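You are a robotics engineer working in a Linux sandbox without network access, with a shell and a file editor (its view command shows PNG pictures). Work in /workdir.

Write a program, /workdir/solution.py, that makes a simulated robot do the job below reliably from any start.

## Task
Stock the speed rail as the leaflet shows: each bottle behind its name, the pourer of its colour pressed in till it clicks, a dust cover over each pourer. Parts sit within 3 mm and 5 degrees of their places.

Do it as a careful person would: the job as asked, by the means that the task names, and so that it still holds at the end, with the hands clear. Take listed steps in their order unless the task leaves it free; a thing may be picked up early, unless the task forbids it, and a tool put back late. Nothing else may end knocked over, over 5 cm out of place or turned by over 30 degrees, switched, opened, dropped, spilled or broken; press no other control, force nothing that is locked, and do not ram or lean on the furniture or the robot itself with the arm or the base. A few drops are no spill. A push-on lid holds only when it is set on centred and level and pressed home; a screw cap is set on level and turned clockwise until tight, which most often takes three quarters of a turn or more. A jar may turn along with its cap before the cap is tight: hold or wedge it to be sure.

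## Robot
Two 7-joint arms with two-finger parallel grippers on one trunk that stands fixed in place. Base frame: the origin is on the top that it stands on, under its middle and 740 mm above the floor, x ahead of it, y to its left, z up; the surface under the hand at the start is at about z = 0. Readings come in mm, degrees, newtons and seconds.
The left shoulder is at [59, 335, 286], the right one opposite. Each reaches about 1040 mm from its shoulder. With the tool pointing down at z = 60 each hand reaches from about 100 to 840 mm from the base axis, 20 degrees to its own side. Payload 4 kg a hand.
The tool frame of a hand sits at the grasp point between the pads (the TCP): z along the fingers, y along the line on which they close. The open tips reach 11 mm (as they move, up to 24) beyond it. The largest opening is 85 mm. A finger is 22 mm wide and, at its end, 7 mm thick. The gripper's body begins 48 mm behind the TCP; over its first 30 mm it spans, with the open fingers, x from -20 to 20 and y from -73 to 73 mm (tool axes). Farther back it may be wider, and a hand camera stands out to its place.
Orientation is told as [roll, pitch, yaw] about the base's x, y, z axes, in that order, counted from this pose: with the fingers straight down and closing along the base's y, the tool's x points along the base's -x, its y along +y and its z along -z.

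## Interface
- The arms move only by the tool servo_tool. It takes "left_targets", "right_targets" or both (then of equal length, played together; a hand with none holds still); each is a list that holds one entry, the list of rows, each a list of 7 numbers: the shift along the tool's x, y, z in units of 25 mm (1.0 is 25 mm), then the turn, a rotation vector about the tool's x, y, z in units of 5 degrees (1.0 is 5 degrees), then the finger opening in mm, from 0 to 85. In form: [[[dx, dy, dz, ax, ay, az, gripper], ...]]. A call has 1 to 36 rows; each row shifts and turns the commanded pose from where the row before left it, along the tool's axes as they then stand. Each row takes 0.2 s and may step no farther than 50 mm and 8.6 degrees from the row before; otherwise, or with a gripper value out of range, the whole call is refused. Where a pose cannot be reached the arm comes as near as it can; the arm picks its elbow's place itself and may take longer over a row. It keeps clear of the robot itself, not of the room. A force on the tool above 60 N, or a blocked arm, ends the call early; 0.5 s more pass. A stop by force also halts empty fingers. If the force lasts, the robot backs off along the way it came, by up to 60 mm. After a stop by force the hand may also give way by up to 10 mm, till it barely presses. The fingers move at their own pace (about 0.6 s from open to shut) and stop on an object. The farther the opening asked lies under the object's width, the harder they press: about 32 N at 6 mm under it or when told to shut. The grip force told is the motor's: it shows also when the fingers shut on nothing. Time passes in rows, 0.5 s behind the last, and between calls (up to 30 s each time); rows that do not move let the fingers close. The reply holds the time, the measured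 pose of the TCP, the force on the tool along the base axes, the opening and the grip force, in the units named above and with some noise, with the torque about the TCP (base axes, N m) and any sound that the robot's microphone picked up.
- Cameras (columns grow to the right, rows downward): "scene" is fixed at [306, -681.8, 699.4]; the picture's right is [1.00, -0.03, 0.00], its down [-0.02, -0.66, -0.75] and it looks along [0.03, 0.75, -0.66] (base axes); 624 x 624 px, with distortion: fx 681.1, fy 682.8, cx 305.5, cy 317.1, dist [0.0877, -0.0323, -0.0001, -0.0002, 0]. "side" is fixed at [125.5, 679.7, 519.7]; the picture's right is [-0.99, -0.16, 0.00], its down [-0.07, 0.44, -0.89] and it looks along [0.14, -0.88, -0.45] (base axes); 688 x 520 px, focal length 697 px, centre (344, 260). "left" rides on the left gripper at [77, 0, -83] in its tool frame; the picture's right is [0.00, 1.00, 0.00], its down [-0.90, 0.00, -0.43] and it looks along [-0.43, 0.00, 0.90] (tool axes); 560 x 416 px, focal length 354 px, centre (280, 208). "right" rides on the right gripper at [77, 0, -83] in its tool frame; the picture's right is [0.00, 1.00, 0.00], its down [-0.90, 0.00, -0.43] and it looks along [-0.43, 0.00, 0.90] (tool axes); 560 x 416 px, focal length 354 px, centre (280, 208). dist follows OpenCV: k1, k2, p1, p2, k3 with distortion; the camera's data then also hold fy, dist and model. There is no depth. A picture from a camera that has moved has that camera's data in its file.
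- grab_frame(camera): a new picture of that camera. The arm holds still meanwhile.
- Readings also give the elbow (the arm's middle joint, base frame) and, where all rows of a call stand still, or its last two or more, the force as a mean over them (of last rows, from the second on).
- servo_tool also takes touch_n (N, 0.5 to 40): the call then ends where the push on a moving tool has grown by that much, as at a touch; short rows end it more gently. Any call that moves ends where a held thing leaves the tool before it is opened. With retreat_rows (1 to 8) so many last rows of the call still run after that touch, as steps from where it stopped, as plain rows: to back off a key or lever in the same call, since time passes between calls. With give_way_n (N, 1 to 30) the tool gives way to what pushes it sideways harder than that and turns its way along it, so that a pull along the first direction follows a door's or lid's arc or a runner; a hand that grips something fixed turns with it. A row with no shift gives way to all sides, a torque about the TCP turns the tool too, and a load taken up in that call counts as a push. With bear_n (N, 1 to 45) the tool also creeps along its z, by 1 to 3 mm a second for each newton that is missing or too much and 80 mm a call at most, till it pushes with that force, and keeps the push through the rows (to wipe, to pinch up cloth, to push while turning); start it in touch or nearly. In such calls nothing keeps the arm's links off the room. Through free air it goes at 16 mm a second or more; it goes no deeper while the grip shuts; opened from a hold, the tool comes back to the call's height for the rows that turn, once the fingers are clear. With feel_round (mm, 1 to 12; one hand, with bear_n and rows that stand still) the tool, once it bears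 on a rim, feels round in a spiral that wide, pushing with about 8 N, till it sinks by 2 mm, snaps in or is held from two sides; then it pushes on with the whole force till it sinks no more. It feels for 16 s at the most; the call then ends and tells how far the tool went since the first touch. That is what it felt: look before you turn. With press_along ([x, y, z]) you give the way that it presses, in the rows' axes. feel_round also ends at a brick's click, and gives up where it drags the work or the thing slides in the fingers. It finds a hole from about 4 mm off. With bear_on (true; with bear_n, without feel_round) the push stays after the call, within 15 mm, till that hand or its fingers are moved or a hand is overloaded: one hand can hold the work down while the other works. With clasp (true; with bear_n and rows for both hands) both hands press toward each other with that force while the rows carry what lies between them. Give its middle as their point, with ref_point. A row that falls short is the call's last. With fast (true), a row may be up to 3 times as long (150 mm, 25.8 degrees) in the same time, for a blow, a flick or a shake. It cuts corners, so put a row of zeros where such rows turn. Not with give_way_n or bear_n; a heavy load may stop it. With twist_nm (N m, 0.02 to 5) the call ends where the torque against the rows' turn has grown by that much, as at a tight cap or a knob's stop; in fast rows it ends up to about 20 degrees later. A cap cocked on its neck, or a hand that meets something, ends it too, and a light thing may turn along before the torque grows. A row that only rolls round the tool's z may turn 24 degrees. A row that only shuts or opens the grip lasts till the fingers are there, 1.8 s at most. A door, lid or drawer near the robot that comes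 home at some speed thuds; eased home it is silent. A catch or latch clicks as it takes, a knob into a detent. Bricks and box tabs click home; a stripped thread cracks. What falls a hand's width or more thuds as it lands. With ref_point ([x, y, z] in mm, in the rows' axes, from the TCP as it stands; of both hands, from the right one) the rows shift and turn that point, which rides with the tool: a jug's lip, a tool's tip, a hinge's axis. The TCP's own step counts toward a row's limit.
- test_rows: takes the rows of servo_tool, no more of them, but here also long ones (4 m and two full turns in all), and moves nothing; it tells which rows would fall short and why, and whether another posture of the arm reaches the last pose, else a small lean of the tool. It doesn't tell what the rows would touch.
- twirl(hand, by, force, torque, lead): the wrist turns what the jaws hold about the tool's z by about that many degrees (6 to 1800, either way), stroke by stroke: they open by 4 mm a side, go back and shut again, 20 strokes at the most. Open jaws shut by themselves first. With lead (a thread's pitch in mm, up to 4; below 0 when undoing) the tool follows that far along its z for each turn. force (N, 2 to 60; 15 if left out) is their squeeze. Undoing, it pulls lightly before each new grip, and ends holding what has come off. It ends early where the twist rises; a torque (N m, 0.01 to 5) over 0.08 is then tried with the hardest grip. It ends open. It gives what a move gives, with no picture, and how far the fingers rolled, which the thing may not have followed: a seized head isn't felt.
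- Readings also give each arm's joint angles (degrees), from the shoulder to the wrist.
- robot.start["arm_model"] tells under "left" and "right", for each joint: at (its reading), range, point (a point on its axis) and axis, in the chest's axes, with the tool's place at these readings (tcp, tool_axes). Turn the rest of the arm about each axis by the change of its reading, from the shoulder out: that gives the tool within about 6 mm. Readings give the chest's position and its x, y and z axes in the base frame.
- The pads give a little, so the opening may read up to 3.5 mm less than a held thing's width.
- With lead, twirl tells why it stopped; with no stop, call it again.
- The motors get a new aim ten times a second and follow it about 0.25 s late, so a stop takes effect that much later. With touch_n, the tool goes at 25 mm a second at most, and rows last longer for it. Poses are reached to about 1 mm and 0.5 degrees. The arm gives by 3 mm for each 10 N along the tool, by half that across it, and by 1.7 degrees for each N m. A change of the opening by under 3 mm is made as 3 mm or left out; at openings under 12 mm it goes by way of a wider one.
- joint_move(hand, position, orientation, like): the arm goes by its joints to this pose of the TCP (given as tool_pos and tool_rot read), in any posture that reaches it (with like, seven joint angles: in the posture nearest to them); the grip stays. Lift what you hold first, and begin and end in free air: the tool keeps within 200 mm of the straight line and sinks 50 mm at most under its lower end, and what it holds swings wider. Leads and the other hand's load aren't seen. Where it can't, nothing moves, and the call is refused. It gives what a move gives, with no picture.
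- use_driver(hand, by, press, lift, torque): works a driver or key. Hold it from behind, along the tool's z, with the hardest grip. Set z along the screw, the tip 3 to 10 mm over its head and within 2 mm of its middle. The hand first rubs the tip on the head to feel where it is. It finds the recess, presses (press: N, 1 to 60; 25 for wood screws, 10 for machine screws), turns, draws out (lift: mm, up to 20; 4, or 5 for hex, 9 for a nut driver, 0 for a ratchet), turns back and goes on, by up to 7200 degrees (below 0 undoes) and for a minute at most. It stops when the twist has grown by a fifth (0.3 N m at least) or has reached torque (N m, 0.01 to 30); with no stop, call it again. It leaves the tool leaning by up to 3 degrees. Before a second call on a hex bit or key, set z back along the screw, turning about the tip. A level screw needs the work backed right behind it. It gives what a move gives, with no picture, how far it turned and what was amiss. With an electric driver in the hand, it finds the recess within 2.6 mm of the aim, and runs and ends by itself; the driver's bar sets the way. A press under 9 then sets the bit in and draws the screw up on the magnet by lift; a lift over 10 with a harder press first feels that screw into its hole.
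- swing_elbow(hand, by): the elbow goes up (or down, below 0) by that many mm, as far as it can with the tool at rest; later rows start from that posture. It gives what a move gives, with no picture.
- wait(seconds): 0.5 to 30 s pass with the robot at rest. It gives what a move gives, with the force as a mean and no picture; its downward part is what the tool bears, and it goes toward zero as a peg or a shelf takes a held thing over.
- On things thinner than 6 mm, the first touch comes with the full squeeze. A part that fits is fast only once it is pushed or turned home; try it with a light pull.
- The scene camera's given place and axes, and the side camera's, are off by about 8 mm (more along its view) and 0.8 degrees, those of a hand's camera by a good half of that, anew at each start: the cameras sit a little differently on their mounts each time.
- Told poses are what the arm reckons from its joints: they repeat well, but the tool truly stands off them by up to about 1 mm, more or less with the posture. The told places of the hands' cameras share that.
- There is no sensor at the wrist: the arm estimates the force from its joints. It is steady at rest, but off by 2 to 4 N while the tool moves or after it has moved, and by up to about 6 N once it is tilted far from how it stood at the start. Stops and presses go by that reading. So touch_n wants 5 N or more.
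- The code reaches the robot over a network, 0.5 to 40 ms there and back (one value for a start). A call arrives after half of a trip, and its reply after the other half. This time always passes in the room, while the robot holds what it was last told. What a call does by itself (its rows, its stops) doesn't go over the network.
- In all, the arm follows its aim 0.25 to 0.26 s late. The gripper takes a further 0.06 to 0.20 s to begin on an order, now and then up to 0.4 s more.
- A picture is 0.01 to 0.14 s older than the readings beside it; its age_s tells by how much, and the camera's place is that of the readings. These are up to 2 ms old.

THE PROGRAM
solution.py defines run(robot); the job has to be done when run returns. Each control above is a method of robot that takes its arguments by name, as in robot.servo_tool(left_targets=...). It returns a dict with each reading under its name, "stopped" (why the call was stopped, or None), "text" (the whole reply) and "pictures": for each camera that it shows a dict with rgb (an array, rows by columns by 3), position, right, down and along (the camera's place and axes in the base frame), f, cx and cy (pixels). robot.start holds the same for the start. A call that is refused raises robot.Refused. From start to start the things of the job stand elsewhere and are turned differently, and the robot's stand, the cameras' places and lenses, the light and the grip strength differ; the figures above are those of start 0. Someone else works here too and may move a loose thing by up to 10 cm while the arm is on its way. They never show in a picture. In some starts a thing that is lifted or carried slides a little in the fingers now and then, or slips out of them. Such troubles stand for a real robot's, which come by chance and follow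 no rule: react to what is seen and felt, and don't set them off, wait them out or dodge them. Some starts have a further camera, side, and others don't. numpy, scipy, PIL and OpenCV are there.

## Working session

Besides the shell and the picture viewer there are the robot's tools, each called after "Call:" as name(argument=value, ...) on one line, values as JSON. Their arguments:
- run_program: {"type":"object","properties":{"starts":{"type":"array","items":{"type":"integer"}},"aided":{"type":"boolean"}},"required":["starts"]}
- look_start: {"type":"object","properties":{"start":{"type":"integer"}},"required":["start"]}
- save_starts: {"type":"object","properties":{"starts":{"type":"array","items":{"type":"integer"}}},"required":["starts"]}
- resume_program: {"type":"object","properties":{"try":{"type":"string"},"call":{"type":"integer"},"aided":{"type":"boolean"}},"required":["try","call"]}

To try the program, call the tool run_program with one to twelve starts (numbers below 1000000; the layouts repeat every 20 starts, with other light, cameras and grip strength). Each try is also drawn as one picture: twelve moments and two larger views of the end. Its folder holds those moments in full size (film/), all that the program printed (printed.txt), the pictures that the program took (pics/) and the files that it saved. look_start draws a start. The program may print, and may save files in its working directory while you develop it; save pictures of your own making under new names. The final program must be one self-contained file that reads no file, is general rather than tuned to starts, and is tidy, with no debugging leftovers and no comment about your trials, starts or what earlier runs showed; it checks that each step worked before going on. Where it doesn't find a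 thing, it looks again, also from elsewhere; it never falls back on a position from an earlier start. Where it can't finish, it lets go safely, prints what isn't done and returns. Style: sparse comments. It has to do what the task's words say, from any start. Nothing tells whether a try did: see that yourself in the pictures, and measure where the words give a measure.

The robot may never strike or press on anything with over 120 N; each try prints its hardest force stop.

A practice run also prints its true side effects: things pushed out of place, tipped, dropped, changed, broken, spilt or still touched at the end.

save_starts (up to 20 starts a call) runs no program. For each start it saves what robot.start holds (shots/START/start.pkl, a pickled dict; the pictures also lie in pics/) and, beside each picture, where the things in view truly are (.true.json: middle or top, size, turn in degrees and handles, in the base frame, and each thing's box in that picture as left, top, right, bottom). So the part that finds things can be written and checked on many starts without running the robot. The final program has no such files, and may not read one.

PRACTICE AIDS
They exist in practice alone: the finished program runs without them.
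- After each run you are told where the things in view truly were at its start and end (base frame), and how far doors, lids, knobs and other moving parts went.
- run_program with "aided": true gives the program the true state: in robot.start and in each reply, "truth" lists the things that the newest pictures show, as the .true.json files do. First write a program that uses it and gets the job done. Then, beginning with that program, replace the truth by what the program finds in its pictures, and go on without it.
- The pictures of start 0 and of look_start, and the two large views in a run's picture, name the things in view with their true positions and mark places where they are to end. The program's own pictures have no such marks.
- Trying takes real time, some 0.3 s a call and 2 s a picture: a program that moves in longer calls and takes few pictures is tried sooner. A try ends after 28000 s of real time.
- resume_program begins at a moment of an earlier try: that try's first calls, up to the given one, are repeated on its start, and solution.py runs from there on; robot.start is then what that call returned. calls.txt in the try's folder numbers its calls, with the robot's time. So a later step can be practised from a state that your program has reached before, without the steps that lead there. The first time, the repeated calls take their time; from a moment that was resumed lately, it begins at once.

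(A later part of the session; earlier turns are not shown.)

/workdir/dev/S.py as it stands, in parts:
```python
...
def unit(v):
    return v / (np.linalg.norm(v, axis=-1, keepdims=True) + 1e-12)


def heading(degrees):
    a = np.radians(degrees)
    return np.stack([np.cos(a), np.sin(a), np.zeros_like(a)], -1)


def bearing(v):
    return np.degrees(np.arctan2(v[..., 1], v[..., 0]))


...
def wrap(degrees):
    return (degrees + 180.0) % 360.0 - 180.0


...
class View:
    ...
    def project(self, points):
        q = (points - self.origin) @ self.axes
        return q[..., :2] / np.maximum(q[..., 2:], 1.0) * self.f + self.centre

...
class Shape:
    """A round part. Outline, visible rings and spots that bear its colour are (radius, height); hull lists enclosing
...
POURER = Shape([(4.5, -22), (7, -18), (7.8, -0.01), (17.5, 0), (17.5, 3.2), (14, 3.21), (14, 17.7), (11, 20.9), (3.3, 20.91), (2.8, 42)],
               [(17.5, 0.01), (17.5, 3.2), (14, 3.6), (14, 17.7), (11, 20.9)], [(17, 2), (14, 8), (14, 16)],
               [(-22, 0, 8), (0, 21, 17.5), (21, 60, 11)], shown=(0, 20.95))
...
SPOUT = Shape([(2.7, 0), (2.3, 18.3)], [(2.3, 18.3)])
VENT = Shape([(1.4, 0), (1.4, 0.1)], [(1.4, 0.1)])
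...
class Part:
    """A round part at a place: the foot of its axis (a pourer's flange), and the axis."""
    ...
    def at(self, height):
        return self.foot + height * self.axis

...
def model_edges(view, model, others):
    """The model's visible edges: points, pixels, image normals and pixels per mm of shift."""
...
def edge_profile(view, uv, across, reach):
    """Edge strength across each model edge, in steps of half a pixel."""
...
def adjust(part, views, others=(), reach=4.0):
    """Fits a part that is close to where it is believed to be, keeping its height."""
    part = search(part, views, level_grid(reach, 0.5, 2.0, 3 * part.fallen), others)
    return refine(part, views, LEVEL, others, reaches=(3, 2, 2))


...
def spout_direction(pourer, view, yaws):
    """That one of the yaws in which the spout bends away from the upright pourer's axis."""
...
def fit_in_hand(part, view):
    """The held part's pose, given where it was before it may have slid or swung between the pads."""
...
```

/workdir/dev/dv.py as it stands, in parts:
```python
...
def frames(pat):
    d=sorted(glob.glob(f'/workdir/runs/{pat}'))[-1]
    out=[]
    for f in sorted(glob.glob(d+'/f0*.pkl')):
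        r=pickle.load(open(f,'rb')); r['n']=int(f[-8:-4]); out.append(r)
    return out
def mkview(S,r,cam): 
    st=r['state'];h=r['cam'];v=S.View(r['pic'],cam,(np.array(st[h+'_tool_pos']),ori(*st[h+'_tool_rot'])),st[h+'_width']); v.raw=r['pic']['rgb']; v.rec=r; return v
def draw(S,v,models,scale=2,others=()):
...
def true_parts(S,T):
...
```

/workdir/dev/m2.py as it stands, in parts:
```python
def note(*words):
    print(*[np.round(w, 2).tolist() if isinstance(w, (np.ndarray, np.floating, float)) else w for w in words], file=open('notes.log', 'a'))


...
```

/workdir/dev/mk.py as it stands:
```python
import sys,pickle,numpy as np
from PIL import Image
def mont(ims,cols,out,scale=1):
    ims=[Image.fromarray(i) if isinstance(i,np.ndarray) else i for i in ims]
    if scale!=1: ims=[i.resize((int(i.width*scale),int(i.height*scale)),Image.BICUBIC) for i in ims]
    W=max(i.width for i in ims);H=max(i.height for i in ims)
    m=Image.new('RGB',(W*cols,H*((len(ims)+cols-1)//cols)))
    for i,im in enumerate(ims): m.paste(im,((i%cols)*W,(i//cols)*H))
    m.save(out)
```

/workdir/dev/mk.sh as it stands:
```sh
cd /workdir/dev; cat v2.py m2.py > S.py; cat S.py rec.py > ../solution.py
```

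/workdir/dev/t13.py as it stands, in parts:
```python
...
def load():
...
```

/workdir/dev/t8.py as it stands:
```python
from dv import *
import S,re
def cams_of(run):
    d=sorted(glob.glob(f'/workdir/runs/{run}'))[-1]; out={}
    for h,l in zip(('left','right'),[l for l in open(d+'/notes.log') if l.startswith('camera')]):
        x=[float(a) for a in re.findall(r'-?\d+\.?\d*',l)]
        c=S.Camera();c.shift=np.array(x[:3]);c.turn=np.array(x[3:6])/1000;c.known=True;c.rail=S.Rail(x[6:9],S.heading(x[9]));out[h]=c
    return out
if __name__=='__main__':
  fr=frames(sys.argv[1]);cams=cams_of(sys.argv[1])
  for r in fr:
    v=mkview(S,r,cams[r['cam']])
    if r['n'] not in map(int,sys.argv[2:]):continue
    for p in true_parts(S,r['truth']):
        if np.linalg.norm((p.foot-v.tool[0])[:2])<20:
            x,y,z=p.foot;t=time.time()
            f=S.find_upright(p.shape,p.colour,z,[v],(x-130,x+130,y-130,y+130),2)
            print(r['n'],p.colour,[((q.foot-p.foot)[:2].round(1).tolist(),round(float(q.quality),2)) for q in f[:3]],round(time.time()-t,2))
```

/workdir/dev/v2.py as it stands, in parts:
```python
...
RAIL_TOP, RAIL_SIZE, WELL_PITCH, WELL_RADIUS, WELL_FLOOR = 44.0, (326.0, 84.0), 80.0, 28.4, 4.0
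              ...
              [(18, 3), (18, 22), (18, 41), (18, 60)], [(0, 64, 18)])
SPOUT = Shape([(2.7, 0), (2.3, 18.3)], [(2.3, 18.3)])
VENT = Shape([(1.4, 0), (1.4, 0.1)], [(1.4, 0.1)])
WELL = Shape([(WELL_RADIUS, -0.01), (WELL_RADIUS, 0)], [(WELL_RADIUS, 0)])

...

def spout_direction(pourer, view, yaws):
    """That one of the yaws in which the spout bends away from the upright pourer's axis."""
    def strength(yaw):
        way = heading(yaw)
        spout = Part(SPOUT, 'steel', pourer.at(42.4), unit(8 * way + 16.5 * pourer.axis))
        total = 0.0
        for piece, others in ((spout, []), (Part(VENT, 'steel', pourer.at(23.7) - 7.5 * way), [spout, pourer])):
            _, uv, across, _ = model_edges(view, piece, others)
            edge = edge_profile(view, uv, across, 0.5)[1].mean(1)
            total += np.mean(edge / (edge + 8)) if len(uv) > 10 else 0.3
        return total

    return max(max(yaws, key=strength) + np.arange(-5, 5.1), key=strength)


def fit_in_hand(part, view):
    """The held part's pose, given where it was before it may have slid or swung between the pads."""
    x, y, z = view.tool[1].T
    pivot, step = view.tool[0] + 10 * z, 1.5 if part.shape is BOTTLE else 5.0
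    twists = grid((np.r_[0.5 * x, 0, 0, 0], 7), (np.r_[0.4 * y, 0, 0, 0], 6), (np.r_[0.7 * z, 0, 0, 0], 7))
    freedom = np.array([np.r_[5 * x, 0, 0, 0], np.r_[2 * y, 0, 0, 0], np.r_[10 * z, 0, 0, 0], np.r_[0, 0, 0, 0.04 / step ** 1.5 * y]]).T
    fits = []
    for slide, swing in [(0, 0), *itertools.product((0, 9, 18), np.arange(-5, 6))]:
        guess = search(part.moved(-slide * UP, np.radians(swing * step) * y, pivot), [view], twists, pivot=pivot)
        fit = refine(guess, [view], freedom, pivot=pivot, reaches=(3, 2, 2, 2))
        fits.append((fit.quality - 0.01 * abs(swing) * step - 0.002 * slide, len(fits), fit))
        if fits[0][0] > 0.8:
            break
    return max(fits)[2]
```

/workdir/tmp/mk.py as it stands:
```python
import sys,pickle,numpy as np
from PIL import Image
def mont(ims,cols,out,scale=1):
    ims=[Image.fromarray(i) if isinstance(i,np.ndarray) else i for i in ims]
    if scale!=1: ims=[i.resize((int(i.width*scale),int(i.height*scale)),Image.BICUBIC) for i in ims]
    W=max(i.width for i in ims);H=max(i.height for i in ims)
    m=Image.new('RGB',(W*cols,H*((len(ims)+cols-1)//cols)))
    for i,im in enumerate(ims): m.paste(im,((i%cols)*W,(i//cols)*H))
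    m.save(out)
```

View /tmp/a.png

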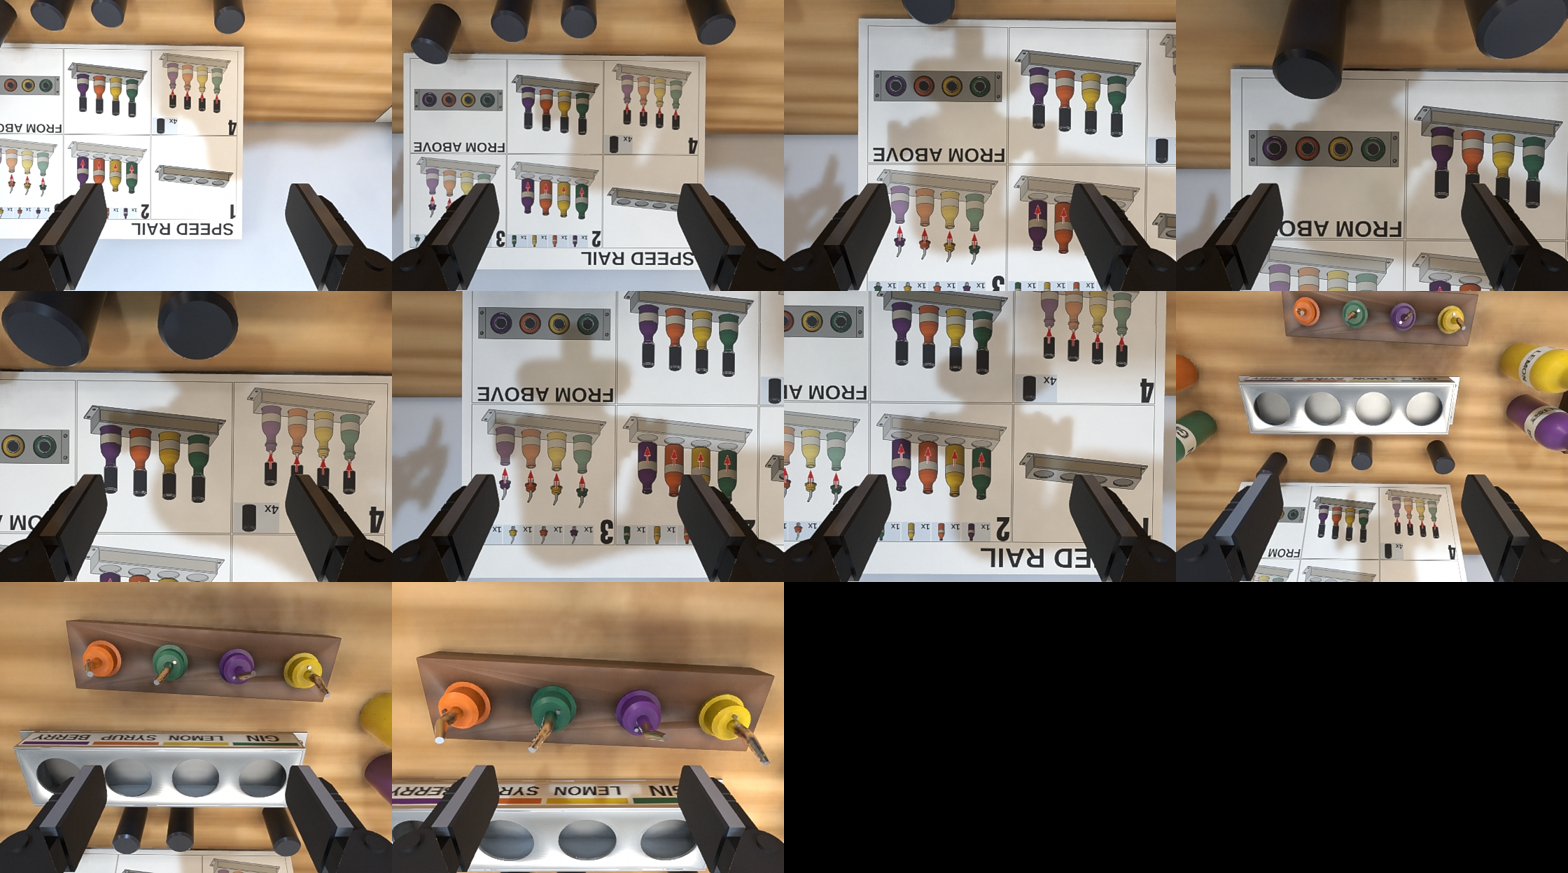

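Call:
run_program(starts=[32,24,28,34,35,38,39], aided=true)

```text
start 32: the program ran to its end; ended at 345 s after 201 calls; force stops 0; side effects: none; picture: runs/012_start32/film.png
truly, at the start (base frame, mm): green house bottle middle [481.0, -240.0, 75.0], turned -89.0 degrees; dust cover middle [474.0, 127.0, 32.0], turned 60.0 degrees; yellow house bottle middle [304.0, 287.0, 75.0], turned -114.0 degrees; dust cover middle [484.0, 54.0, 32.0], turned -60.0 degrees; orange house bottle middle [422.0, -312.0, 75.0], turned -87.0 degrees; dust cover middle [491.0, -16.0, 32.0], turned -86.0 degrees; purple house bottle middle [441.0, 240.0, 75.0], turned -54.0 degrees; dust cover middle [456.0, -144.0, 32.0], turned -84.0 degrees; green pourer middle [222.0, -55.0, 49.0], turned -31.0 degrees; yellow pourer middle [178.0, 69.0, 49.0], turned 34.0 degrees; orange pourer middle [244.0, -117.0, 49.0], turned 99.0 degrees; purple pourer middle [200.0, 7.0, 49.0], turned 164.0 degrees; purple straw middle [415.0, 375.0, 88.0], turned -90.0 degrees; purple straw middle [370.0, 375.0, 88.0], turned -90.0 degrees; purple straw middle [325.0, 375.0, 88.0], turned -90.0 degrees; straw block middle [370.0, 375.0, 24.0], turned 0.0 degrees
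truly, at the end (base frame, mm): green house bottle middle [359.0, 109.0, 79.0], turned -88.0 degrees; dust cover middle [359.0, 109.0, 189.0], turned 60.0 degrees; yellow house bottle middle [359.0, 29.0, 79.0], turned -129.0 degrees; dust cover middle [358.0, 30.0, 189.0], turned -45.0 degrees; orange house bottle middle [359.0, -50.0, 79.0], turned -87.0 degrees; dust cover middle [359.0, -50.0, 189.0], turned -86.0 degrees; purple house bottle middle [360.0, -130.0, 79.0], turned -54.0 degrees; dust cover middle [360.0, -131.0, 189.0], turned -69.0 degrees; green pourer middle [359.0, 109.0, 173.0], turned -92.0 degrees; yellow pourer middle [359.0, 29.0, 173.0], turned -88.0 degrees; orange pourer middle [359.0, -50.0, 173.0], turned -88.0 degrees; purple pourer middle [360.0, -130.0, 173.0], turned -90.0 degrees; purple straw middle [325.0, 375.0, 88.0], turned -90.0 degrees; purple straw middle [370.0, 375.0, 88.0], turned -90.0 degrees; ice cone middle [300.0, 480.0, 54.0], turned -90.0 degrees; purple straw middle [415.0, 375.0, 88.0], turned -90.0 degrees

start 24: the program ran to its end; ended at 357 s after 196 calls; force stops 0; side effects: none; picture: runs/012_start24/film.png
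truly, at the start (base frame, mm): green house bottle middle [374.0, -161.0, 75.0], turned 33.0 degrees; dust cover middle [420.0, 232.0, 32.0], turned -55.0 degrees; yellow house bottle middle [246.0, 315.0, 75.0], turned -71.0 degrees; dust cover middle [427.0, 121.0, 32.0], turned -76.0 degrees; orange house bottle middle [223.0, -152.0, 75.0], turned -70.0 degrees; dust cover middle [406.0, 60.0, 32.0], turned 3.0 degrees; purple house bottle middle [416.0, 368.0, 75.0], turned -122.0 degrees; dust cover middle [430.0, -11.0, 32.0], turned -87.0 degrees; green pourer middle [203.0, 88.0, 49.0], turned -46.0 degrees; yellow pourer middle [194.0, 220.0, 49.0], turned 19.0 degrees; orange pourer middle [208.0, 22.0, 49.0], turned 84.0 degrees; purple pourer middle [199.0, 154.0, 49.0], turned 149.0 degrees; leaflet middle [597.0, 65.0, 133.0], turned -89.0 degrees; purple straw middle [365.0, 475.0, 88.0], turned -90.0 degrees; purple straw middle [320.0, 475.0, 88.0], turned -90.0 degrees; purple straw middle [275.0, 475.0, 88.0], turned -90.0 degrees
truly, at the end (base frame, mm): green house bottle middle [310.0, 209.0, 79.0], turned 36.0 degrees; dust cover middle [310.0, 209.0, 189.0], turned -55.0 degrees; yellow house bottle middle [310.0, 129.0, 79.0], turned -71.0 degrees; dust cover middle [310.0, 129.0, 189.0], turned -76.0 degrees; orange house bottle middle [310.0, 50.0, 79.0], turned -70.0 degrees; dust cover middle [311.0, 49.0, 189.0], turned 2.0 degrees; purple house bottle middle [309.0, -29.0, 79.0], turned -122.0 degrees; dust cover middle [309.0, -29.0, 189.0], turned -88.0 degrees; green pourer middle [310.0, 209.0, 173.0], turned -91.0 degrees; yellow pourer middle [310.0, 129.0, 173.0], turned -88.0 degrees; orange pourer middle [310.0, 50.0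, 173.0], turned -92.0 degrees; purple pourer middle [309.0, -29.0, 173.0], turned -91.0 degrees; purple straw middle [275.0, 475.0, 88.0], turned -90.0 degrees; purple straw middle [320.0, 475.0, 88.0], turned -90.0 degrees; purple straw middle [365.0, 475.0, 88.0], turned -90.0 degrees; ice cone middle [250.0, 580.0, 54.0], turned -90.0 degrees

start 28: the program ran to its end; ended at 339 s after 195 calls; force stops 0; side effects: none; picture: runs/012_start28/film.png
truly, at the start (base frame, mm): green house bottle middle [392.0, -199.0, 75.0], turned -92.0 degrees; dust cover middle [508.0, 166.0, 32.0], turned -96.0 degrees; yellow house bottle middle [325.0, 312.0, 75.0], turned -91.0 degrees; dust cover middle [502.0, 81.0, 32.0], turned 1.0 degrees; orange house bottle middle [264.0, -235.0, 75.0], turned -42.0 degrees; dust cover middle [447.0, -3.0, 32.0], turned -108.0 degrees; purple house bottle middle [473.0, 257.0, 75.0], turned 116.0 degrees; dust cover middle [464.0, -124.0, 32.0], turned 19.0 degrees; green pourer middle [221.0, 62.0, 49.0], turned -56.0 degrees; yellow pourer middle [235.0, 193.0, 49.0], turned 9.0 degrees; orange pourer middle [213.0, -4.0, 49.0], turned 74.0 degrees; purple pourer middle [228.0, 127.0, 49.0], turned 139.0 degrees; purple straw middle [415.0, 425.0, 88.0], turned -90.0 degrees; purple straw middle [370.0, 425.0, 88.0], turned -90.0 degrees; purple straw middle [325.0, 425.0, 88.0], turned -90.0 degrees; straw block middle [370.0, 425.0, 24.0], turned 0.0 degrees
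truly, at the end (base frame, mm): green house bottle middle [361.0, 159.0, 79.0], turned -92.0 degrees; dust cover middle [361.0, 160.0, 189.0], turned -96.0 degrees; yellow house bottle middle [359.0, 79.0, 79.0], turned -91.0 degrees; dust cover middle [359.0, 80.0, 189.0], turned 1.0 degrees; orange house bottle middle [359.0, -1.0, 79.0], turned -42.0 degrees; dust cover middle [359.0, -2.0, 189.0], turned -108.0 degrees; purple house bottle middle [359.0, -80.0, 79.0], turned 116.0 degrees; dust cover middle [359.0, -80.0, 189.0], turned 34.0 degrees; green pourer middle [361.0, 159.0, 173.0], turned -90.0 degrees; yellow pourer middle [359.0, 79.0, 173.0], turned -88.0 degrees; orange pourer middle [359.0, -1.0, 173.0], turned -89.0 degrees; purple pourer middle [359.0, -80.0, 173.0], turned -90.0 degrees; purple straw middle [325.0, 425.0, 88.0], turned -90.0 degrees; purple straw middle [370.0, 425.0, 88.0], turned -90.0 degrees; purple straw middle [415.0, 425.0, 88.0], turned -90.0 degrees; ice cone middle [300.0, 530.0, 54.0], turned -90.0 degrees

start 34: the program ran to its end; ended at 363 s after 203 calls; force stops 0; side effects: none; picture: runs/012_start34/film.png
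truly, at the start (base frame, mm): green house bottle middle [429.0, -298.0, 75.0], turned 166.0 degrees; dust cover middle [474.0, 61.0, 32.0], turned -96.0 degrees; yellow house bottle middle [171.0, 88.0, 75.0], turned -78.0 degrees; dust cover middle [449.0, -31.0, 32.0], turned -90.0 degrees; orange house bottle middle [260.0, -321.0, 75.0], turned -71.0 degrees; dust cover middle [464.0, -106.0, 32.0], turned -75.0 degrees; purple house bottle middle [349.0, 198.0, 75.0], turned -83.0 degrees; dust cover middle [462.0, -213.0, 32.0], turned -102.0 degrees; green pourer middle [222.0, -143.0, 49.0], turned -65.0 degrees; yellow pourer middle [257.0, -16.0, 49.0], turned 0.0 degrees; orange pourer middle [204.0, -207.0, 49.0], turned 65.0 degrees; purple pourer middle [239.0, -79.0, 49.0], turned 130.0 degrees; purple straw middle [415.0, 325.0, 88.0], turned -90.0 degrees; purple straw middle [370.0, 325.0, 88.0], turned -90.0 degrees; purple straw middle [325.0, 325.0, 88.0], turned -90.0 degrees; straw block middle [370.0, 325.0, 24.0], turned 0.0 degrees
truly, at the end (base frame, mm): green house bottle middle [360.0, 60.0, 79.0], turned 166.0 degrees; dust cover middle [360.0, 61.0, 189.0], turned -96.0 degrees; yellow house bottle middle [359.0, -20.0, 79.0], turned -78.0 degrees; dust cover middle [359.0, -21.0, 189.0], turned -90.0 degrees; orange house bottle middle [359.0, -99.0, 79.0], turned -70.0 degrees; dust cover middle [359.0, -100.0, 189.0], turned -74.0 degrees; purple house bottle middle [361.0, -180.0, 79.0], turned -84.0 degrees; dust cover middle [361.0, -179.0, 189.0], turned -87.0 degrees; green pourer middle [360.0, 60.0, 173.0], turned -52.0 degrees; yellow pourer middle [359.0, -20.0, 173.0], turned -87.0 degrees; orange pourer middle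 [359.0, -99.0, 173.0], turned -87.0 degrees; purple pourer middle [361.0, -180.0, 173.0], turned -85.0 degrees; purple straw middle [325.0, 325.0, 88.0], turned -90.0 degrees; purple straw middle [370.0, 325.0, 88.0], turned -90.0 degrees; purple straw middle [415.0, 325.0, 88.0], turned -90.0 degrees; freezer tray middle [390.0, 430.0, 6.0], turned -90.0 degrees

start 35: the program ran to its end; ended at 351 s after 199 calls; force stops 0; side effects: none; picture: runs/012_start35/film.png
truly, at the start (base frame, mm): green house bottle middle [479.0, -292.0, 75.0], turned -17.0 degrees; dust cover middle [485.0, 83.0, 32.0], turned -1.0 degrees; yellow house bottle middle [302.0, 237.0, 75.0], turned -121.0 degrees; dust cover middle [457.0, -22.0, 32.0], turned -91.0 degrees; orange house bottle middle [362.0, -345.0, 75.0], turned -61.0 degrees; dust cover middle [487.0, -95.0, 32.0], turned -57.0 degrees; purple house bottle middle [402.0, 209.0, 75.0], turned -32.0 degrees; dust cover middle [453.0, -188.0, 32.0], turned 163.0 degrees; green pourer middle [210.0, -100.0, 49.0], turned -55.0 degrees; yellow pourer middle [221.0, 32.0, 49.0], turned 10.0 degrees; orange pourer middle [205.0, -166.0, 49.0], turned 75.0 degrees; purple pourer middle [215.0, -34.0, 49.0], turned 140.0 degrees; purple straw middle [415.0, 325.0, 88.0], turned -90.0 degrees; purple straw middle [370.0, 325.0, 88.0], turned -90.0 degrees; leaflet middle [638.0, -69.0, 133.0], turned -87.0 degrees; purple straw middle [325.0, 325.0, 88.0], turned -90.0 degrees
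truly, at the end (base frame, mm): green house bottle middle [360.0, 59.0, 79.0], turned -18.0 degrees; dust cover middle [360.0, 59.0, 189.0], turned -1.0 degrees; yellow house bottle middle [360.0, -21.0, 79.0], turned -136.0 degrees; dust cover middle [361.0, -21.0, 189.0], turned -91.0 degrees; orange house bottle middle [360.0, -101.0, 79.0], turned -62.0 degrees; dust cover middle [360.0, -101.0, 189.0], turned -58.0 degrees; purple house bottle middle [360.0, -179.0, 79.0], turned -32.0 degrees; dust cover middle [360.0, -179.0, 189.0], turned 163.0 degrees; green pourer middle [360.0, 59.0, 173.0], turned -92.0 degrees; yellow pourer middle [360.0, -21.0, 173.0], turned -89.0 degrees; orange pourer middle [360.0, -101.0, 173.0], turned -90.0 degrees; purple pourer middle [360.0, -179.0, 173.0], turned -91.0 degrees; purple straw middle [325.0, 325.0, 88.0], turned -90.0 degrees; ice cone middle [300.0, 430.0, 54.0], turned -90.0 degrees; purple straw middle [370.0, 325.0, 88.0], turned -90.0 degrees; ice cone middle [390.0, 430.0, 54.0], turned -20.0 degrees

start 38: the program ran to its end; ended at 349 s after 197 calls; force stops 0; side effects: none; picture: runs/012_start38/film.png
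truly, at the start (base frame, mm): green house bottle middle [462.0, -277.0, 75.0], turned -168.0 degrees; dust cover middle [477.0, 144.0, 32.0], turned -84.0 degrees; yellow house bottle middle [276.0, 260.0, 75.0], turned -105.0 degrees; dust cover middle [449.0, 75.0, 32.0], turned -102.0 degrees; orange house bottle middle [223.0, -208.0, 75.0], turned -57.0 degrees; dust cover middle [453.0, -66.0, 32.0], turned 171.0 degrees; purple house bottle middle [391.0, 257.0, 75.0], turned -120.0 degrees; dust cover middle [453.0, -161.0, 32.0], turned -102.0 degrees; green pourer middle [246.0, 27.0, 49.0], turned -52.0 degrees; yellow pourer middle [250.0, 159.0, 49.0], turned 13.0 degrees; orange pourer middle [244.0, -39.0, 49.0], turned 78.0 degrees; purple pourer middle [248.0, 93.0, 49.0], turned 143.0 degrees; purple straw middle [370.0, 375.0, 88.0], turned -90.0 degrees; purple straw middle [415.0, 375.0, 88.0], turned -90.0 degrees; purple straw middle [325.0, 375.0, 88.0], turned -90.0 degrees; straw block middle [370.0, 375.0, 24.0], turned 0.0 degrees
truly, at the end (base frame, mm): green house bottle middle [360.0, 109.0, 79.0], turned -169.0 degrees; dust cover middle [360.0, 109.0, 189.0], turned -84.0 degrees; yellow house bottle middle [359.0, 29.0, 79.0], turned -106.0 degrees; dust cover middle [359.0, 29.0, 189.0], turned -102.0 degrees; orange house bottle middle [360.0, -51.0, 79.0], turned -56.0 degrees; dust cover middle [361.0, -52.0, 189.0], turned 171.0 degrees; purple house bottle middle [359.0, -130.0, 79.0], turned -120.0 degrees; dust cover middle [359.0, -130.0, 189.0], turned -87.0 degrees; green pourer middle [360.0, 109.0, 173.0], turned -170.0 degrees; yellow pourer middle [359.0, 29.0, 173.0], turned -92.0 degrees; orange pourer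 middle [360.0, -51.0, 173.0], turned -90.0 degrees; purple pourer middle [359.0, -130.0, 173.0], turned -90.0 degrees; purple straw middle [325.0, 375.0, 88.0], turned -90.0 degrees; purple straw middle [370.0, 375.0, 88.0], turned -90.0 degrees; ice cone middle [300.0, 480.0, 54.0], turned -90.0 degrees; purple straw middle [415.0, 375.0, 88.0], turned -90.0 degrees

start 39: the program ran to its end; ended at 365 s after 203 calls; force stops 0; side effects: none; picture: runs/012_start39/film.png
truly, at the start (base frame, mm): green house bottle middle [456.0, -211.0, 75.0], turned -116.0 degrees; dust cover middle [492.0, 116.0, 32.0], turned -96.0 degrees; yellow house bottle middle [264.0, 260.0, 75.0], turned -80.0 degrees; dust cover middle [451.0, 20.0, 32.0], turned -63.0 degrees; orange house bottle middle [247.0, -153.0, 75.0], turned 104.0 degrees; dust cover middle [462.0, -65.0, 32.0], turned -79.0 degrees; purple house bottle middle [411.0, 266.0, 75.0], turned -91.0 degrees; dust cover middle [452.0, -138.0, 32.0], turned -88.0 degrees; green pourer middle [234.0, 34.0, 49.0], turned -47.0 degrees; yellow pourer middle [228.0, 166.0, 49.0], turned 18.0 degrees; orange pourer middle [237.0, -32.0, 49.0], turned 83.0 degrees; purple pourer middle [231.0, 100.0, 49.0], turned 148.0 degrees; purple straw middle [415.0, 375.0, 88.0], turned -90.0 degrees; purple straw middle [370.0, 375.0, 88.0], turned -90.0 degrees; purple straw middle [325.0, 375.0, 88.0], turned -90.0 degrees; leaflet middle [632.0, 0.0, 133.0], turned -88.0 degrees
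truly, at the end (base frame, mm): green house bottle middle [361.0, 109.0, 79.0], turned -117.0 degrees; dust cover middle [360.0, 108.0, 189.0], turned -126.0 degrees; yellow house bottle middle [359.0, 29.0, 79.0], turned -80.0 degrees; dust cover middle [360.0, 28.0, 189.0], turned -92.0 degrees; orange house bottle middle [359.0, -49.0, 79.0], turned 104.0 degrees; dust cover middle [359.0, -49.0, 189.0], turned -64.0 degrees; purple house bottle middle [360.0, -129.0, 79.0], turned -91.0 degrees; dust cover middle [361.0, -129.0, 189.0], turned -88.0 degrees; green pourer middle [361.0, 109.0, 173.0], turned -91.0 degrees; yellow pourer middle [359.0, 29.0, 173.0], turned -87.0 degrees; orange pourer middle [359.0, -49.0, 173.0], turned -89.0 degrees; purple pourer middle [360.0, -129.0, 173.0], turned -87.0 degrees; purple straw middle [325.0, 375.0, 88.0], turned -90.0 degrees; purple straw middle [370.0, 375.0, 88.0], turned -90.0 degrees; purple straw middle [415.0, 375.0, 88.0], turned -90.0 degrees; ice cone middle [390.0, 480.0, 54.0], turned -20.0 degrees
```

```bash
cd /workdir/dev; sed -i 's/np.round(w, 2).tolist() if/np.round(np.float64(w), 2).tolist() if/' m2.py; cat > nl.sh <<'EOF'
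cat /workdir/runs/$1/notes.log | python -c "
import sys,re
for l in sys.stdin: print(re.sub(r'(\d+\.\d\d)\d+',r'\1',l.rstrip()).replace('.0,',',').replace('.0]',']').replace(', ',','))" | cut -c1-${3:-100} | awk '/^==/{printf "\n"}{printf "%s | ",$0}' | sed -n "${2:-1,99}p" ; echo
EOF
sh nl.sh 012_start34 6; sh nl.sh 012_start38 6;  sh nl.sh 012_start34 9; grep -c trouble ../runs/012*/notes.log; cat ../runs/012*/printed.txt; python ev.py '012*'
```

```text
== pourer green | plan 8.59 left [0,0,90] [0,0,90] | locate [-0.23,1.5,0] 0.76 | plan 5.62 left [0,0,90] [0,0,95.92] | before [-0.02,0.05,0] 0.72 | in hand 28.1 [-0.88,-0.06,1.32] 0.27 0.83 | base [0.07,0.55,0] 0.87 | spout 7.0 | touch True [-0.04,0.44,0.18] | press snap | placed [-0.15,0.5,0] 0.74 | 

== pourer green | plan 10.65 right [-0,0,-120] [-0,0,-120] | locate [2.1,1.51,0] 0.80 | plan 9.69 right [-0,0,-120] [-0,0,-255.92] | before [-0.29,-0.28,0] 0.70 | in hand 28.1 [-1.22,-0.19,0.12] 0.31 0.77 | base [-0.28,-0.29,0] 0.89 | spout 18.0 | touch True [-0.01,0.15,1.18] | press snap | placed [-0.06,-0.33,0] 0.88 | 

== pourer purple | plan 6.75 left [0,0,60] [0,0,60] | locate [-0.33,0,0] 0.87 | plan 10.25 left [0,0,105] [0,0,245.92] | locate [-0.26,-0.29,0] 0.88 | plan 6.95 left [0,0,105] [0,0,244.92] | before [-0.15,-0.01,0] 0.77 | elbow 76.84 | in hand 28.1 [0.01,0.91,0.49] 0.21 0.74 | base [0.44,0.07,0] 0.87 | spout 5.0 | touch True [-0.63,-0.54,0.71] | press snap | placed [0.29,0.25,0] 0.72 | 

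../runs/012_start24/notes.log:0
../runs/012_start28/notes.log:0
../runs/012_start32/notes.log:0
../runs/012_start34/notes.log:0
../runs/012_start35/notes.log:0
../runs/012_start38/notes.log:0
../runs/012_start39/notes.log:0
012_start24 
012_start28 
012_start32 
012_start34 
012_start35 
012_start38 
012_start39 
```

```bash
cd /workdir/dev; cat > t19.py <<'EOF'
from dv import *
import S,os,collections,itertools
from t8 import cams_of
ims=[];E=[];D=[]
for d in sorted(glob.glob('/workdir/runs/009*')+glob.glob('/workdir/runs/01*')):
    run=os.path.basename(d);cams=cams_of(run)
    for r in frames(run):
        h=r['cam']
        if r['n']<26 or h=='scene':continue
        st=r['state'];tp=np.array(st[h+'_tool_pos'])
        P=[p for p in true_parts(S,r['truth']) if p.shape is S.POURER and np.linalg.norm((p.foot-tp)[:2])<12]
        if not P or any('cover' in t['name'] and np.linalg.norm(np.array(t['centre'])[:2]-tp[:2])<12 for t in r['truth']):continue
        v=mkview(S,r,cams[h]);p=P[0];dz=tp[2]-p.foot[2]
        held=st[h+'_finger_force']>10
        kind='held' if held else 'low' if dz<40 else 'hover' if p.foot[2]<100 else 'placed'
        q=S.fit_in_hand(p,v) if held else S.adjust(p,[v],[],6)
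        D.append((run,r['n'],kind,v,q,p.yaw))
for *_,v,q,y in D: v.rec=None;v.masks={};v.hsv=None;v.rgb=None
pickle.dump(D,open('/tmp/spout.pkl','wb'))
EOF
python t19.py; cat > t20.py <<'EOF'
from dv import *
import S,collections
D=pickle.load(open('/tmp/spout.pkl','rb'));E=collections.defaultdict(list);ims=[]
for run,n,kind,v,q,yaw in D:
    q.shape=S.POURER
    e=S.wrap(S.spout_direction(q,v,np.arange(0,360,5.))-yaw);E[kind].append(e)
    if abs(e)>8 and kind=='hover':
        print(run,n,kind,q.colour,round(e),round(S.wrap(yaw-S.bearing(v.origin-q.foot))))
        im=draw(S,v,[q],5);c=(v.project(q.at(30))*5).astype(int);ims.append(im[max(c[1]-200,0):c[1]+200,c[0]-200:c[0]+200])
for k in E: a=np.abs(E[k]);print(k,len(a),np.median(a).round(1),np.sort(a)[-12:].round())
if ims:mont(ims,4,'/tmp/a.png',.9)
EOF
python t20.py
```

```text
009_start22 122 hover purple 92 -113
010_start31 82 hover green -73 88
012_start34 87 hover green -31 21
012_start38 85 hover green 98 -114
012_start39 135 hover purple -37 56
hover 92 1.0 [ 1.  2.  2.  2.  2.  3.  5. 31. 37. 73. 92. 98.]
held 112 1.0 [  3.   3.   3.   3.   3.   3.   3.   4.   4.   4.   4. 111.]
placed 70 1.0 [  1.   1.   1.   1.   1.   1.   2.   2.   3. 120. 131. 145.]
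low 32 1.0 [  1.   1.   1.   1.   2.   2.   2.   2.   3.   3.   4. 132.]
```

View /tmp/a.png

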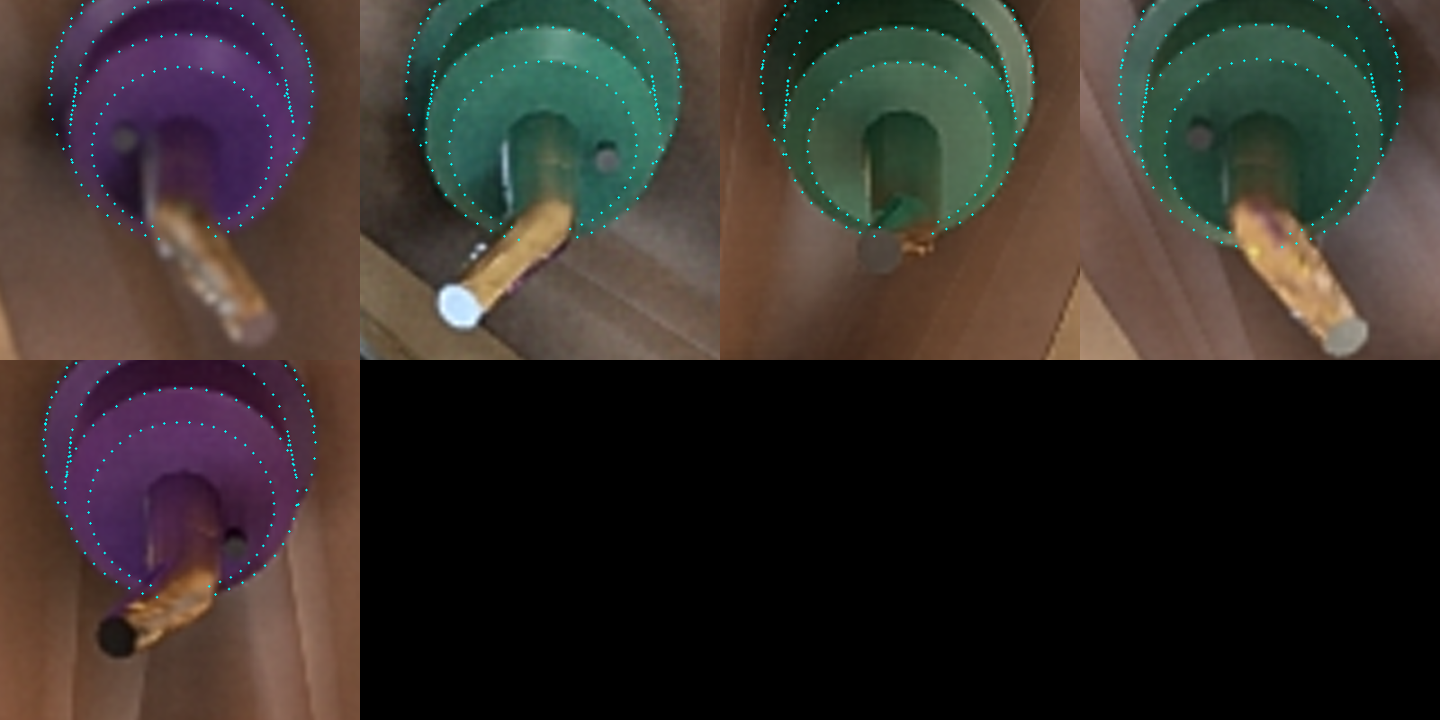

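```bash
cd /workdir/dev; cat > t21.py <<'EOF'
from dv import *
import S,collections
from S import *
D=pickle.load(open('/tmp/spout.pkl','rb'))
yaws=np.arange(0,360,4.)
TIP=Shape([(2.3,18.2),(2.3,18.3)],[(2.3,18.3)]); SIDE=Shape([(2.7,0),(2.3,18.3)],[])
F=[]
for run,n,kind,view,pourer,yaw0 in D:
    pourer.shape=POURER;row=[]
    for yaw in yaws:
        way=heading(yaw)
        spout=Part(SPOUT,'steel',pourer.at(42.4),unit(8*way+16.5*pourer.axis))
        r=[]
        for piece,others in ((Part(SIDE,'s',spout.foot,spout.axis),[]),(Part(TIP,'s',spout.foot,spout.axis),[]),(Part(VENT,'steel',pourer.at(23.7)-7.5*way),[spout,pourer])):
            try:_,uv,across,_=model_edges(view,piece,others)
            except Exception: uv=np.zeros((0,2));across=uv
            r.append(edge_profile(view,uv,across,2)[1])
        row.append(r)
    F.append(row)
pickle.dump(F,open('/tmp/spoutF.pkl','wb'))
EOF
time python t21.py; cat > t22.py <<'EOF'
from dv import *
import S,collections,itertools
D=[(a,b,c,y) for a,b,c,_,_,y in pickle.load(open('/tmp/spout.pkl','rb'))];F=pickle.load(open('/tmp/spoutF.pkl','rb'));yaws=np.arange(0,360,4.)
def feats(fn):
    return np.array([[[fn(e) if len(e)>4 else np.nan for e in r] for r in row] for row in F])
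fns={'mean8':lambda e:np.mean((m:=e[:,3:6].mean(1))/(m+8)),'mean3':lambda e:np.mean((m:=e[:,3:6].mean(1))/(m+3)),
'max8':lambda e:np.mean((m:=e[:,2:7].max(1))/(m+8)),'max3':lambda e:np.mean((m:=e[:,2:7].max(1))/(m+3)),
'log':lambda e:np.mean(np.log(e[:,2:7].max(1)+.5))/4,'logm':lambda e:np.mean(np.log(e[:,3:6].mean(1)+.5))/4,'logw':lambda e:np.mean(np.log(e.max(1)+.5))/4}
true=np.array([d[3] for d in D]);res=[]
for name,fn in fns.items():
    X=feats(fn)
    for fill in ('med','p75','p90'):
        Y=np.where(np.isnan(X),np.nanpercentile(X,{'med':50,'p75':75,'p90':90}[fill],axis=1,keepdims=True),X);Y=np.nan_to_num(Y)
        for w in itertools.product((.5,1,2),(1,),(.5,1,2)):
            s=Y@np.array(w)/sum(w);err=abs(S.wrap(yaws[None]-true[:,None]))
            margin=np.where(err<8,s,-9).max(1)-np.where(err>12,s,-9).max(1)
            res.append(((margin<0).sum(),-np.sort(margin)[:12].mean().round(3),name,fill,w))
for r in sorted(res)[:12]:print(r)
EOF
python t22.py
```

```text
(np.int64(19), np.float64(0.065), 'mean8', 'p90', (2, 1, 2))
(np.int64(20), np.float64(0.059), 'mean3', 'p90', (2, 1, 2))
(np.int64(21), np.float64(0.063), 'logm', 'p90', (2, 1, 2))
(np.int64(21), np.float64(0.07), 'mean8', 'p90', (1, 1, 1))
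(np.int64(22), np.float64(0.072), 'logm', 'p90', (1, 1, 1))
(np.int64(23), np.float64(0.07), 'mean3', 'p90', (1, 1, 1))
(np.int64(23), np.float64(0.076), 'mean3', 'p90', (1, 1, 2))
(np.int64(23), np.float64(0.084), 'mean3', 'p90', (0.5, 1, 1))
(np.int64(24), np.float64(0.069), 'mean8', 'p75', (2, 1, 2))
(np.int64(24), np.float64(0.079), 'logm', 'p90', (1, 1, 2))
(np.int64(24), np.float64(0.084), 'mean8', 'p90', (0.5, 1, 1))
(np.int64(24), np.float64(0.086), 'logm', 'p90', (0.5, 1, 1))
real	1m4.937s
user	1m2.745s
sys	0m2.264s
```

```bash
cd /workdir/dev; sed -i 's/r.append(edge_profile(view,uv,across,2)\[1\])/r.append(np.stack([edge_profile(view,uv,across,2)[1],edge_profile(view,uv,across[:,::-1]*[1,-1],2)[1]],-1))/' t21.py; python t21.py; cat > t22.py <<'EOF'
from dv import *
import S,collections,itertools
D=[(a,b,c,y) for a,b,c,_,_,y in pickle.load(open('/tmp/spout.pkl','rb'))];F=pickle.load(open('/tmp/spoutF.pkl','rb'));yaws=np.arange(0,360,4.)
def feats(fn):
    return np.array([[[fn(e[:,3:6,0].mean(1),e[:,3:6,1].mean(1)) if len(e)>4 else np.nan for e in r] for r in row] for row in F])
fns={'mean8':lambda a,b:np.mean(a/(a+8)),'dir1':lambda a,b:np.mean((a-b)/(a+b+1)),'dir4':lambda a,b:np.mean((a-b)/(a+b+4)),'dir10':lambda a,b:np.mean((a-b)/(a+b+10)),
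'frac':lambda a,b:np.mean(a/(a+2*b+2)),'frac2':lambda a,b:np.mean(a*a/(a*a+4*b*b+4))}
true=np.array([d[3] for d in D]);res=[]
for name,fn in fns.items():
    X=feats(fn)
    for fill in ('med','p75','p90'):
        Y=np.where(np.isnan(X),np.nanpercentile(X,{'med':50,'p75':75,'p90':90}[fill],axis=1,keepdims=True),X);Y=np.nan_to_num(Y)
        for w in itertools.product((.5,1,2),(1,),(.5,1,2)):
            s=Y@np.array(w)/sum(w);err=abs(S.wrap(yaws[None]-true[:,None]))
            margin=np.where(err<8,s,-9).max(1)-np.where(err>12,s,-9).max(1)
            res.append((int((margin<0).sum()),float(-np.sort(margin)[:12].mean().round(3)),name,fill,w,[D[i][2] for i in np.where(margin<0)[0]]))
for r in sorted(res)[:12]:print(r)
EOF
python t22.py 2>&1 | grep -v Warn
```

```text
(2, -0.012, 'dir1', 'p90', (1, 1, 1), ['held', 'held'])
(3, -0.014, 'dir1', 'p75', (1, 1, 1), ['held', 'held', 'held'])
(3, -0.004, 'dir4', 'p90', (0.5, 1, 1), ['held', 'held', 'held'])
(4, -0.007, 'dir1', 'p90', (1, 1, 0.5), ['held', 'held', 'held', 'held'])
(4, -0.006, 'dir1', 'p90', (0.5, 1, 0.5), ['held', 'held', 'held', 'held'])
(4, -0.004, 'dir1', 'p75', (1, 1, 0.5), ['held', 'held', 'held', 'held'])
(4, -0.003, 'dir4', 'p75', (1, 1, 1), ['held', 'held', 'low', 'held'])
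(4, -0.001, 'dir1', 'p75', (0.5, 1, 0.5), ['held', 'held', 'held', 'held'])
(4, 0.004, 'dir4', 'p75', (2, 1, 2), ['held', 'held', 'low', 'held'])
(4, 0.006, 'dir4', 'med', (2, 1, 2), ['held', 'held', 'low', 'held'])
(5, -0.006, 'dir4', 'p90', (1, 1, 1), ['held', 'held', 'low', 'held', 'held'])
(5, -0.001, 'dir1', 'med', (1, 1, 1), ['held', 'held', 'held', 'held', 'held'])
```

```bash
cd /workdir/dev; python - <<'EOF'
s=open('v2.py').read()
a=s.index('def spout_direction');b=s.index('def fit_in_hand')
s=s[:a]+'''def spout_direction(pourer, view, yaws):
    """That one of the yaws in which the spout bends away from the upright pourer's axis."""
    def strength(yaw):
        way = heading(yaw)
        spout = Part(SPOUT, 'steel', pourer.at(42.4), unit(8 * way + 16.5 * pourer.axis))
        tip, vent = Part(TIP, 'steel', spout.at(SPOUT.high), spout.axis), Part(VENT, 'steel', pourer.at(23.7) - 7.5 * way)
        total = 0.0
        for piece, others in ((spout, []), (tip, []), (vent, [spout, pourer])):
            _, uv, across, _ = model_edges(view, piece, others)
            square, askew = (edge_profile(view, uv, n, 0.5)[1].mean(1) for n in (across, across[:, ::-1] * [1, -1]))
            total += np.mean((square - askew) / (square + askew + 1)) if len(uv) > 4 else 0.15
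        return total

    return max(max(yaws, key=strength) + np.arange(-5, 5.1), key=strength)


'''+s[b:]
s=s.replace("SPOUT = Shape([(2.7, 0), (2.3, 18.3)], [(2.3, 18.3)])\nVENT = Shape([(1.4, 0), (1.4, 0.1)], [(1.4, 0.1)])\nWELL = Shape([(WELL_RADIUS, -0.01), (WELL_RADIUS, 0)], [(WELL_RADIUS, 0)])",
"SPOUT = Shape([(2.7, 0), (2.3, 18.3)], [])\nTIP, VENT, WELL = (Shape([(r, -0.01), (r, 0)], [(r, 0)]) for r in (2.3, 1.4, WELL_RADIUS))")
open('v2.py','w').write(s)
EOF
sh mk.sh; time python t20.py
```

```text
hover 92 1.0 [2. 2. 2. 2. 2. 2. 2. 3. 3. 3. 3. 3.]
held 112 2.0 [  4.   4.   4.   4.   4.   4.   5.   5.   6.   9.  95. 103.]
placed 70 1.0 [1. 2. 2. 2. 2. 2. 2. 3. 3. 3. 3. 3.]
low 32 1.0 [ 2.  2.  2.  2.  2.  2.  2.  3.  3.  4.  5. 50.]
real	0m53.653s
user	0m52.313s
sys	0m1.335s
```

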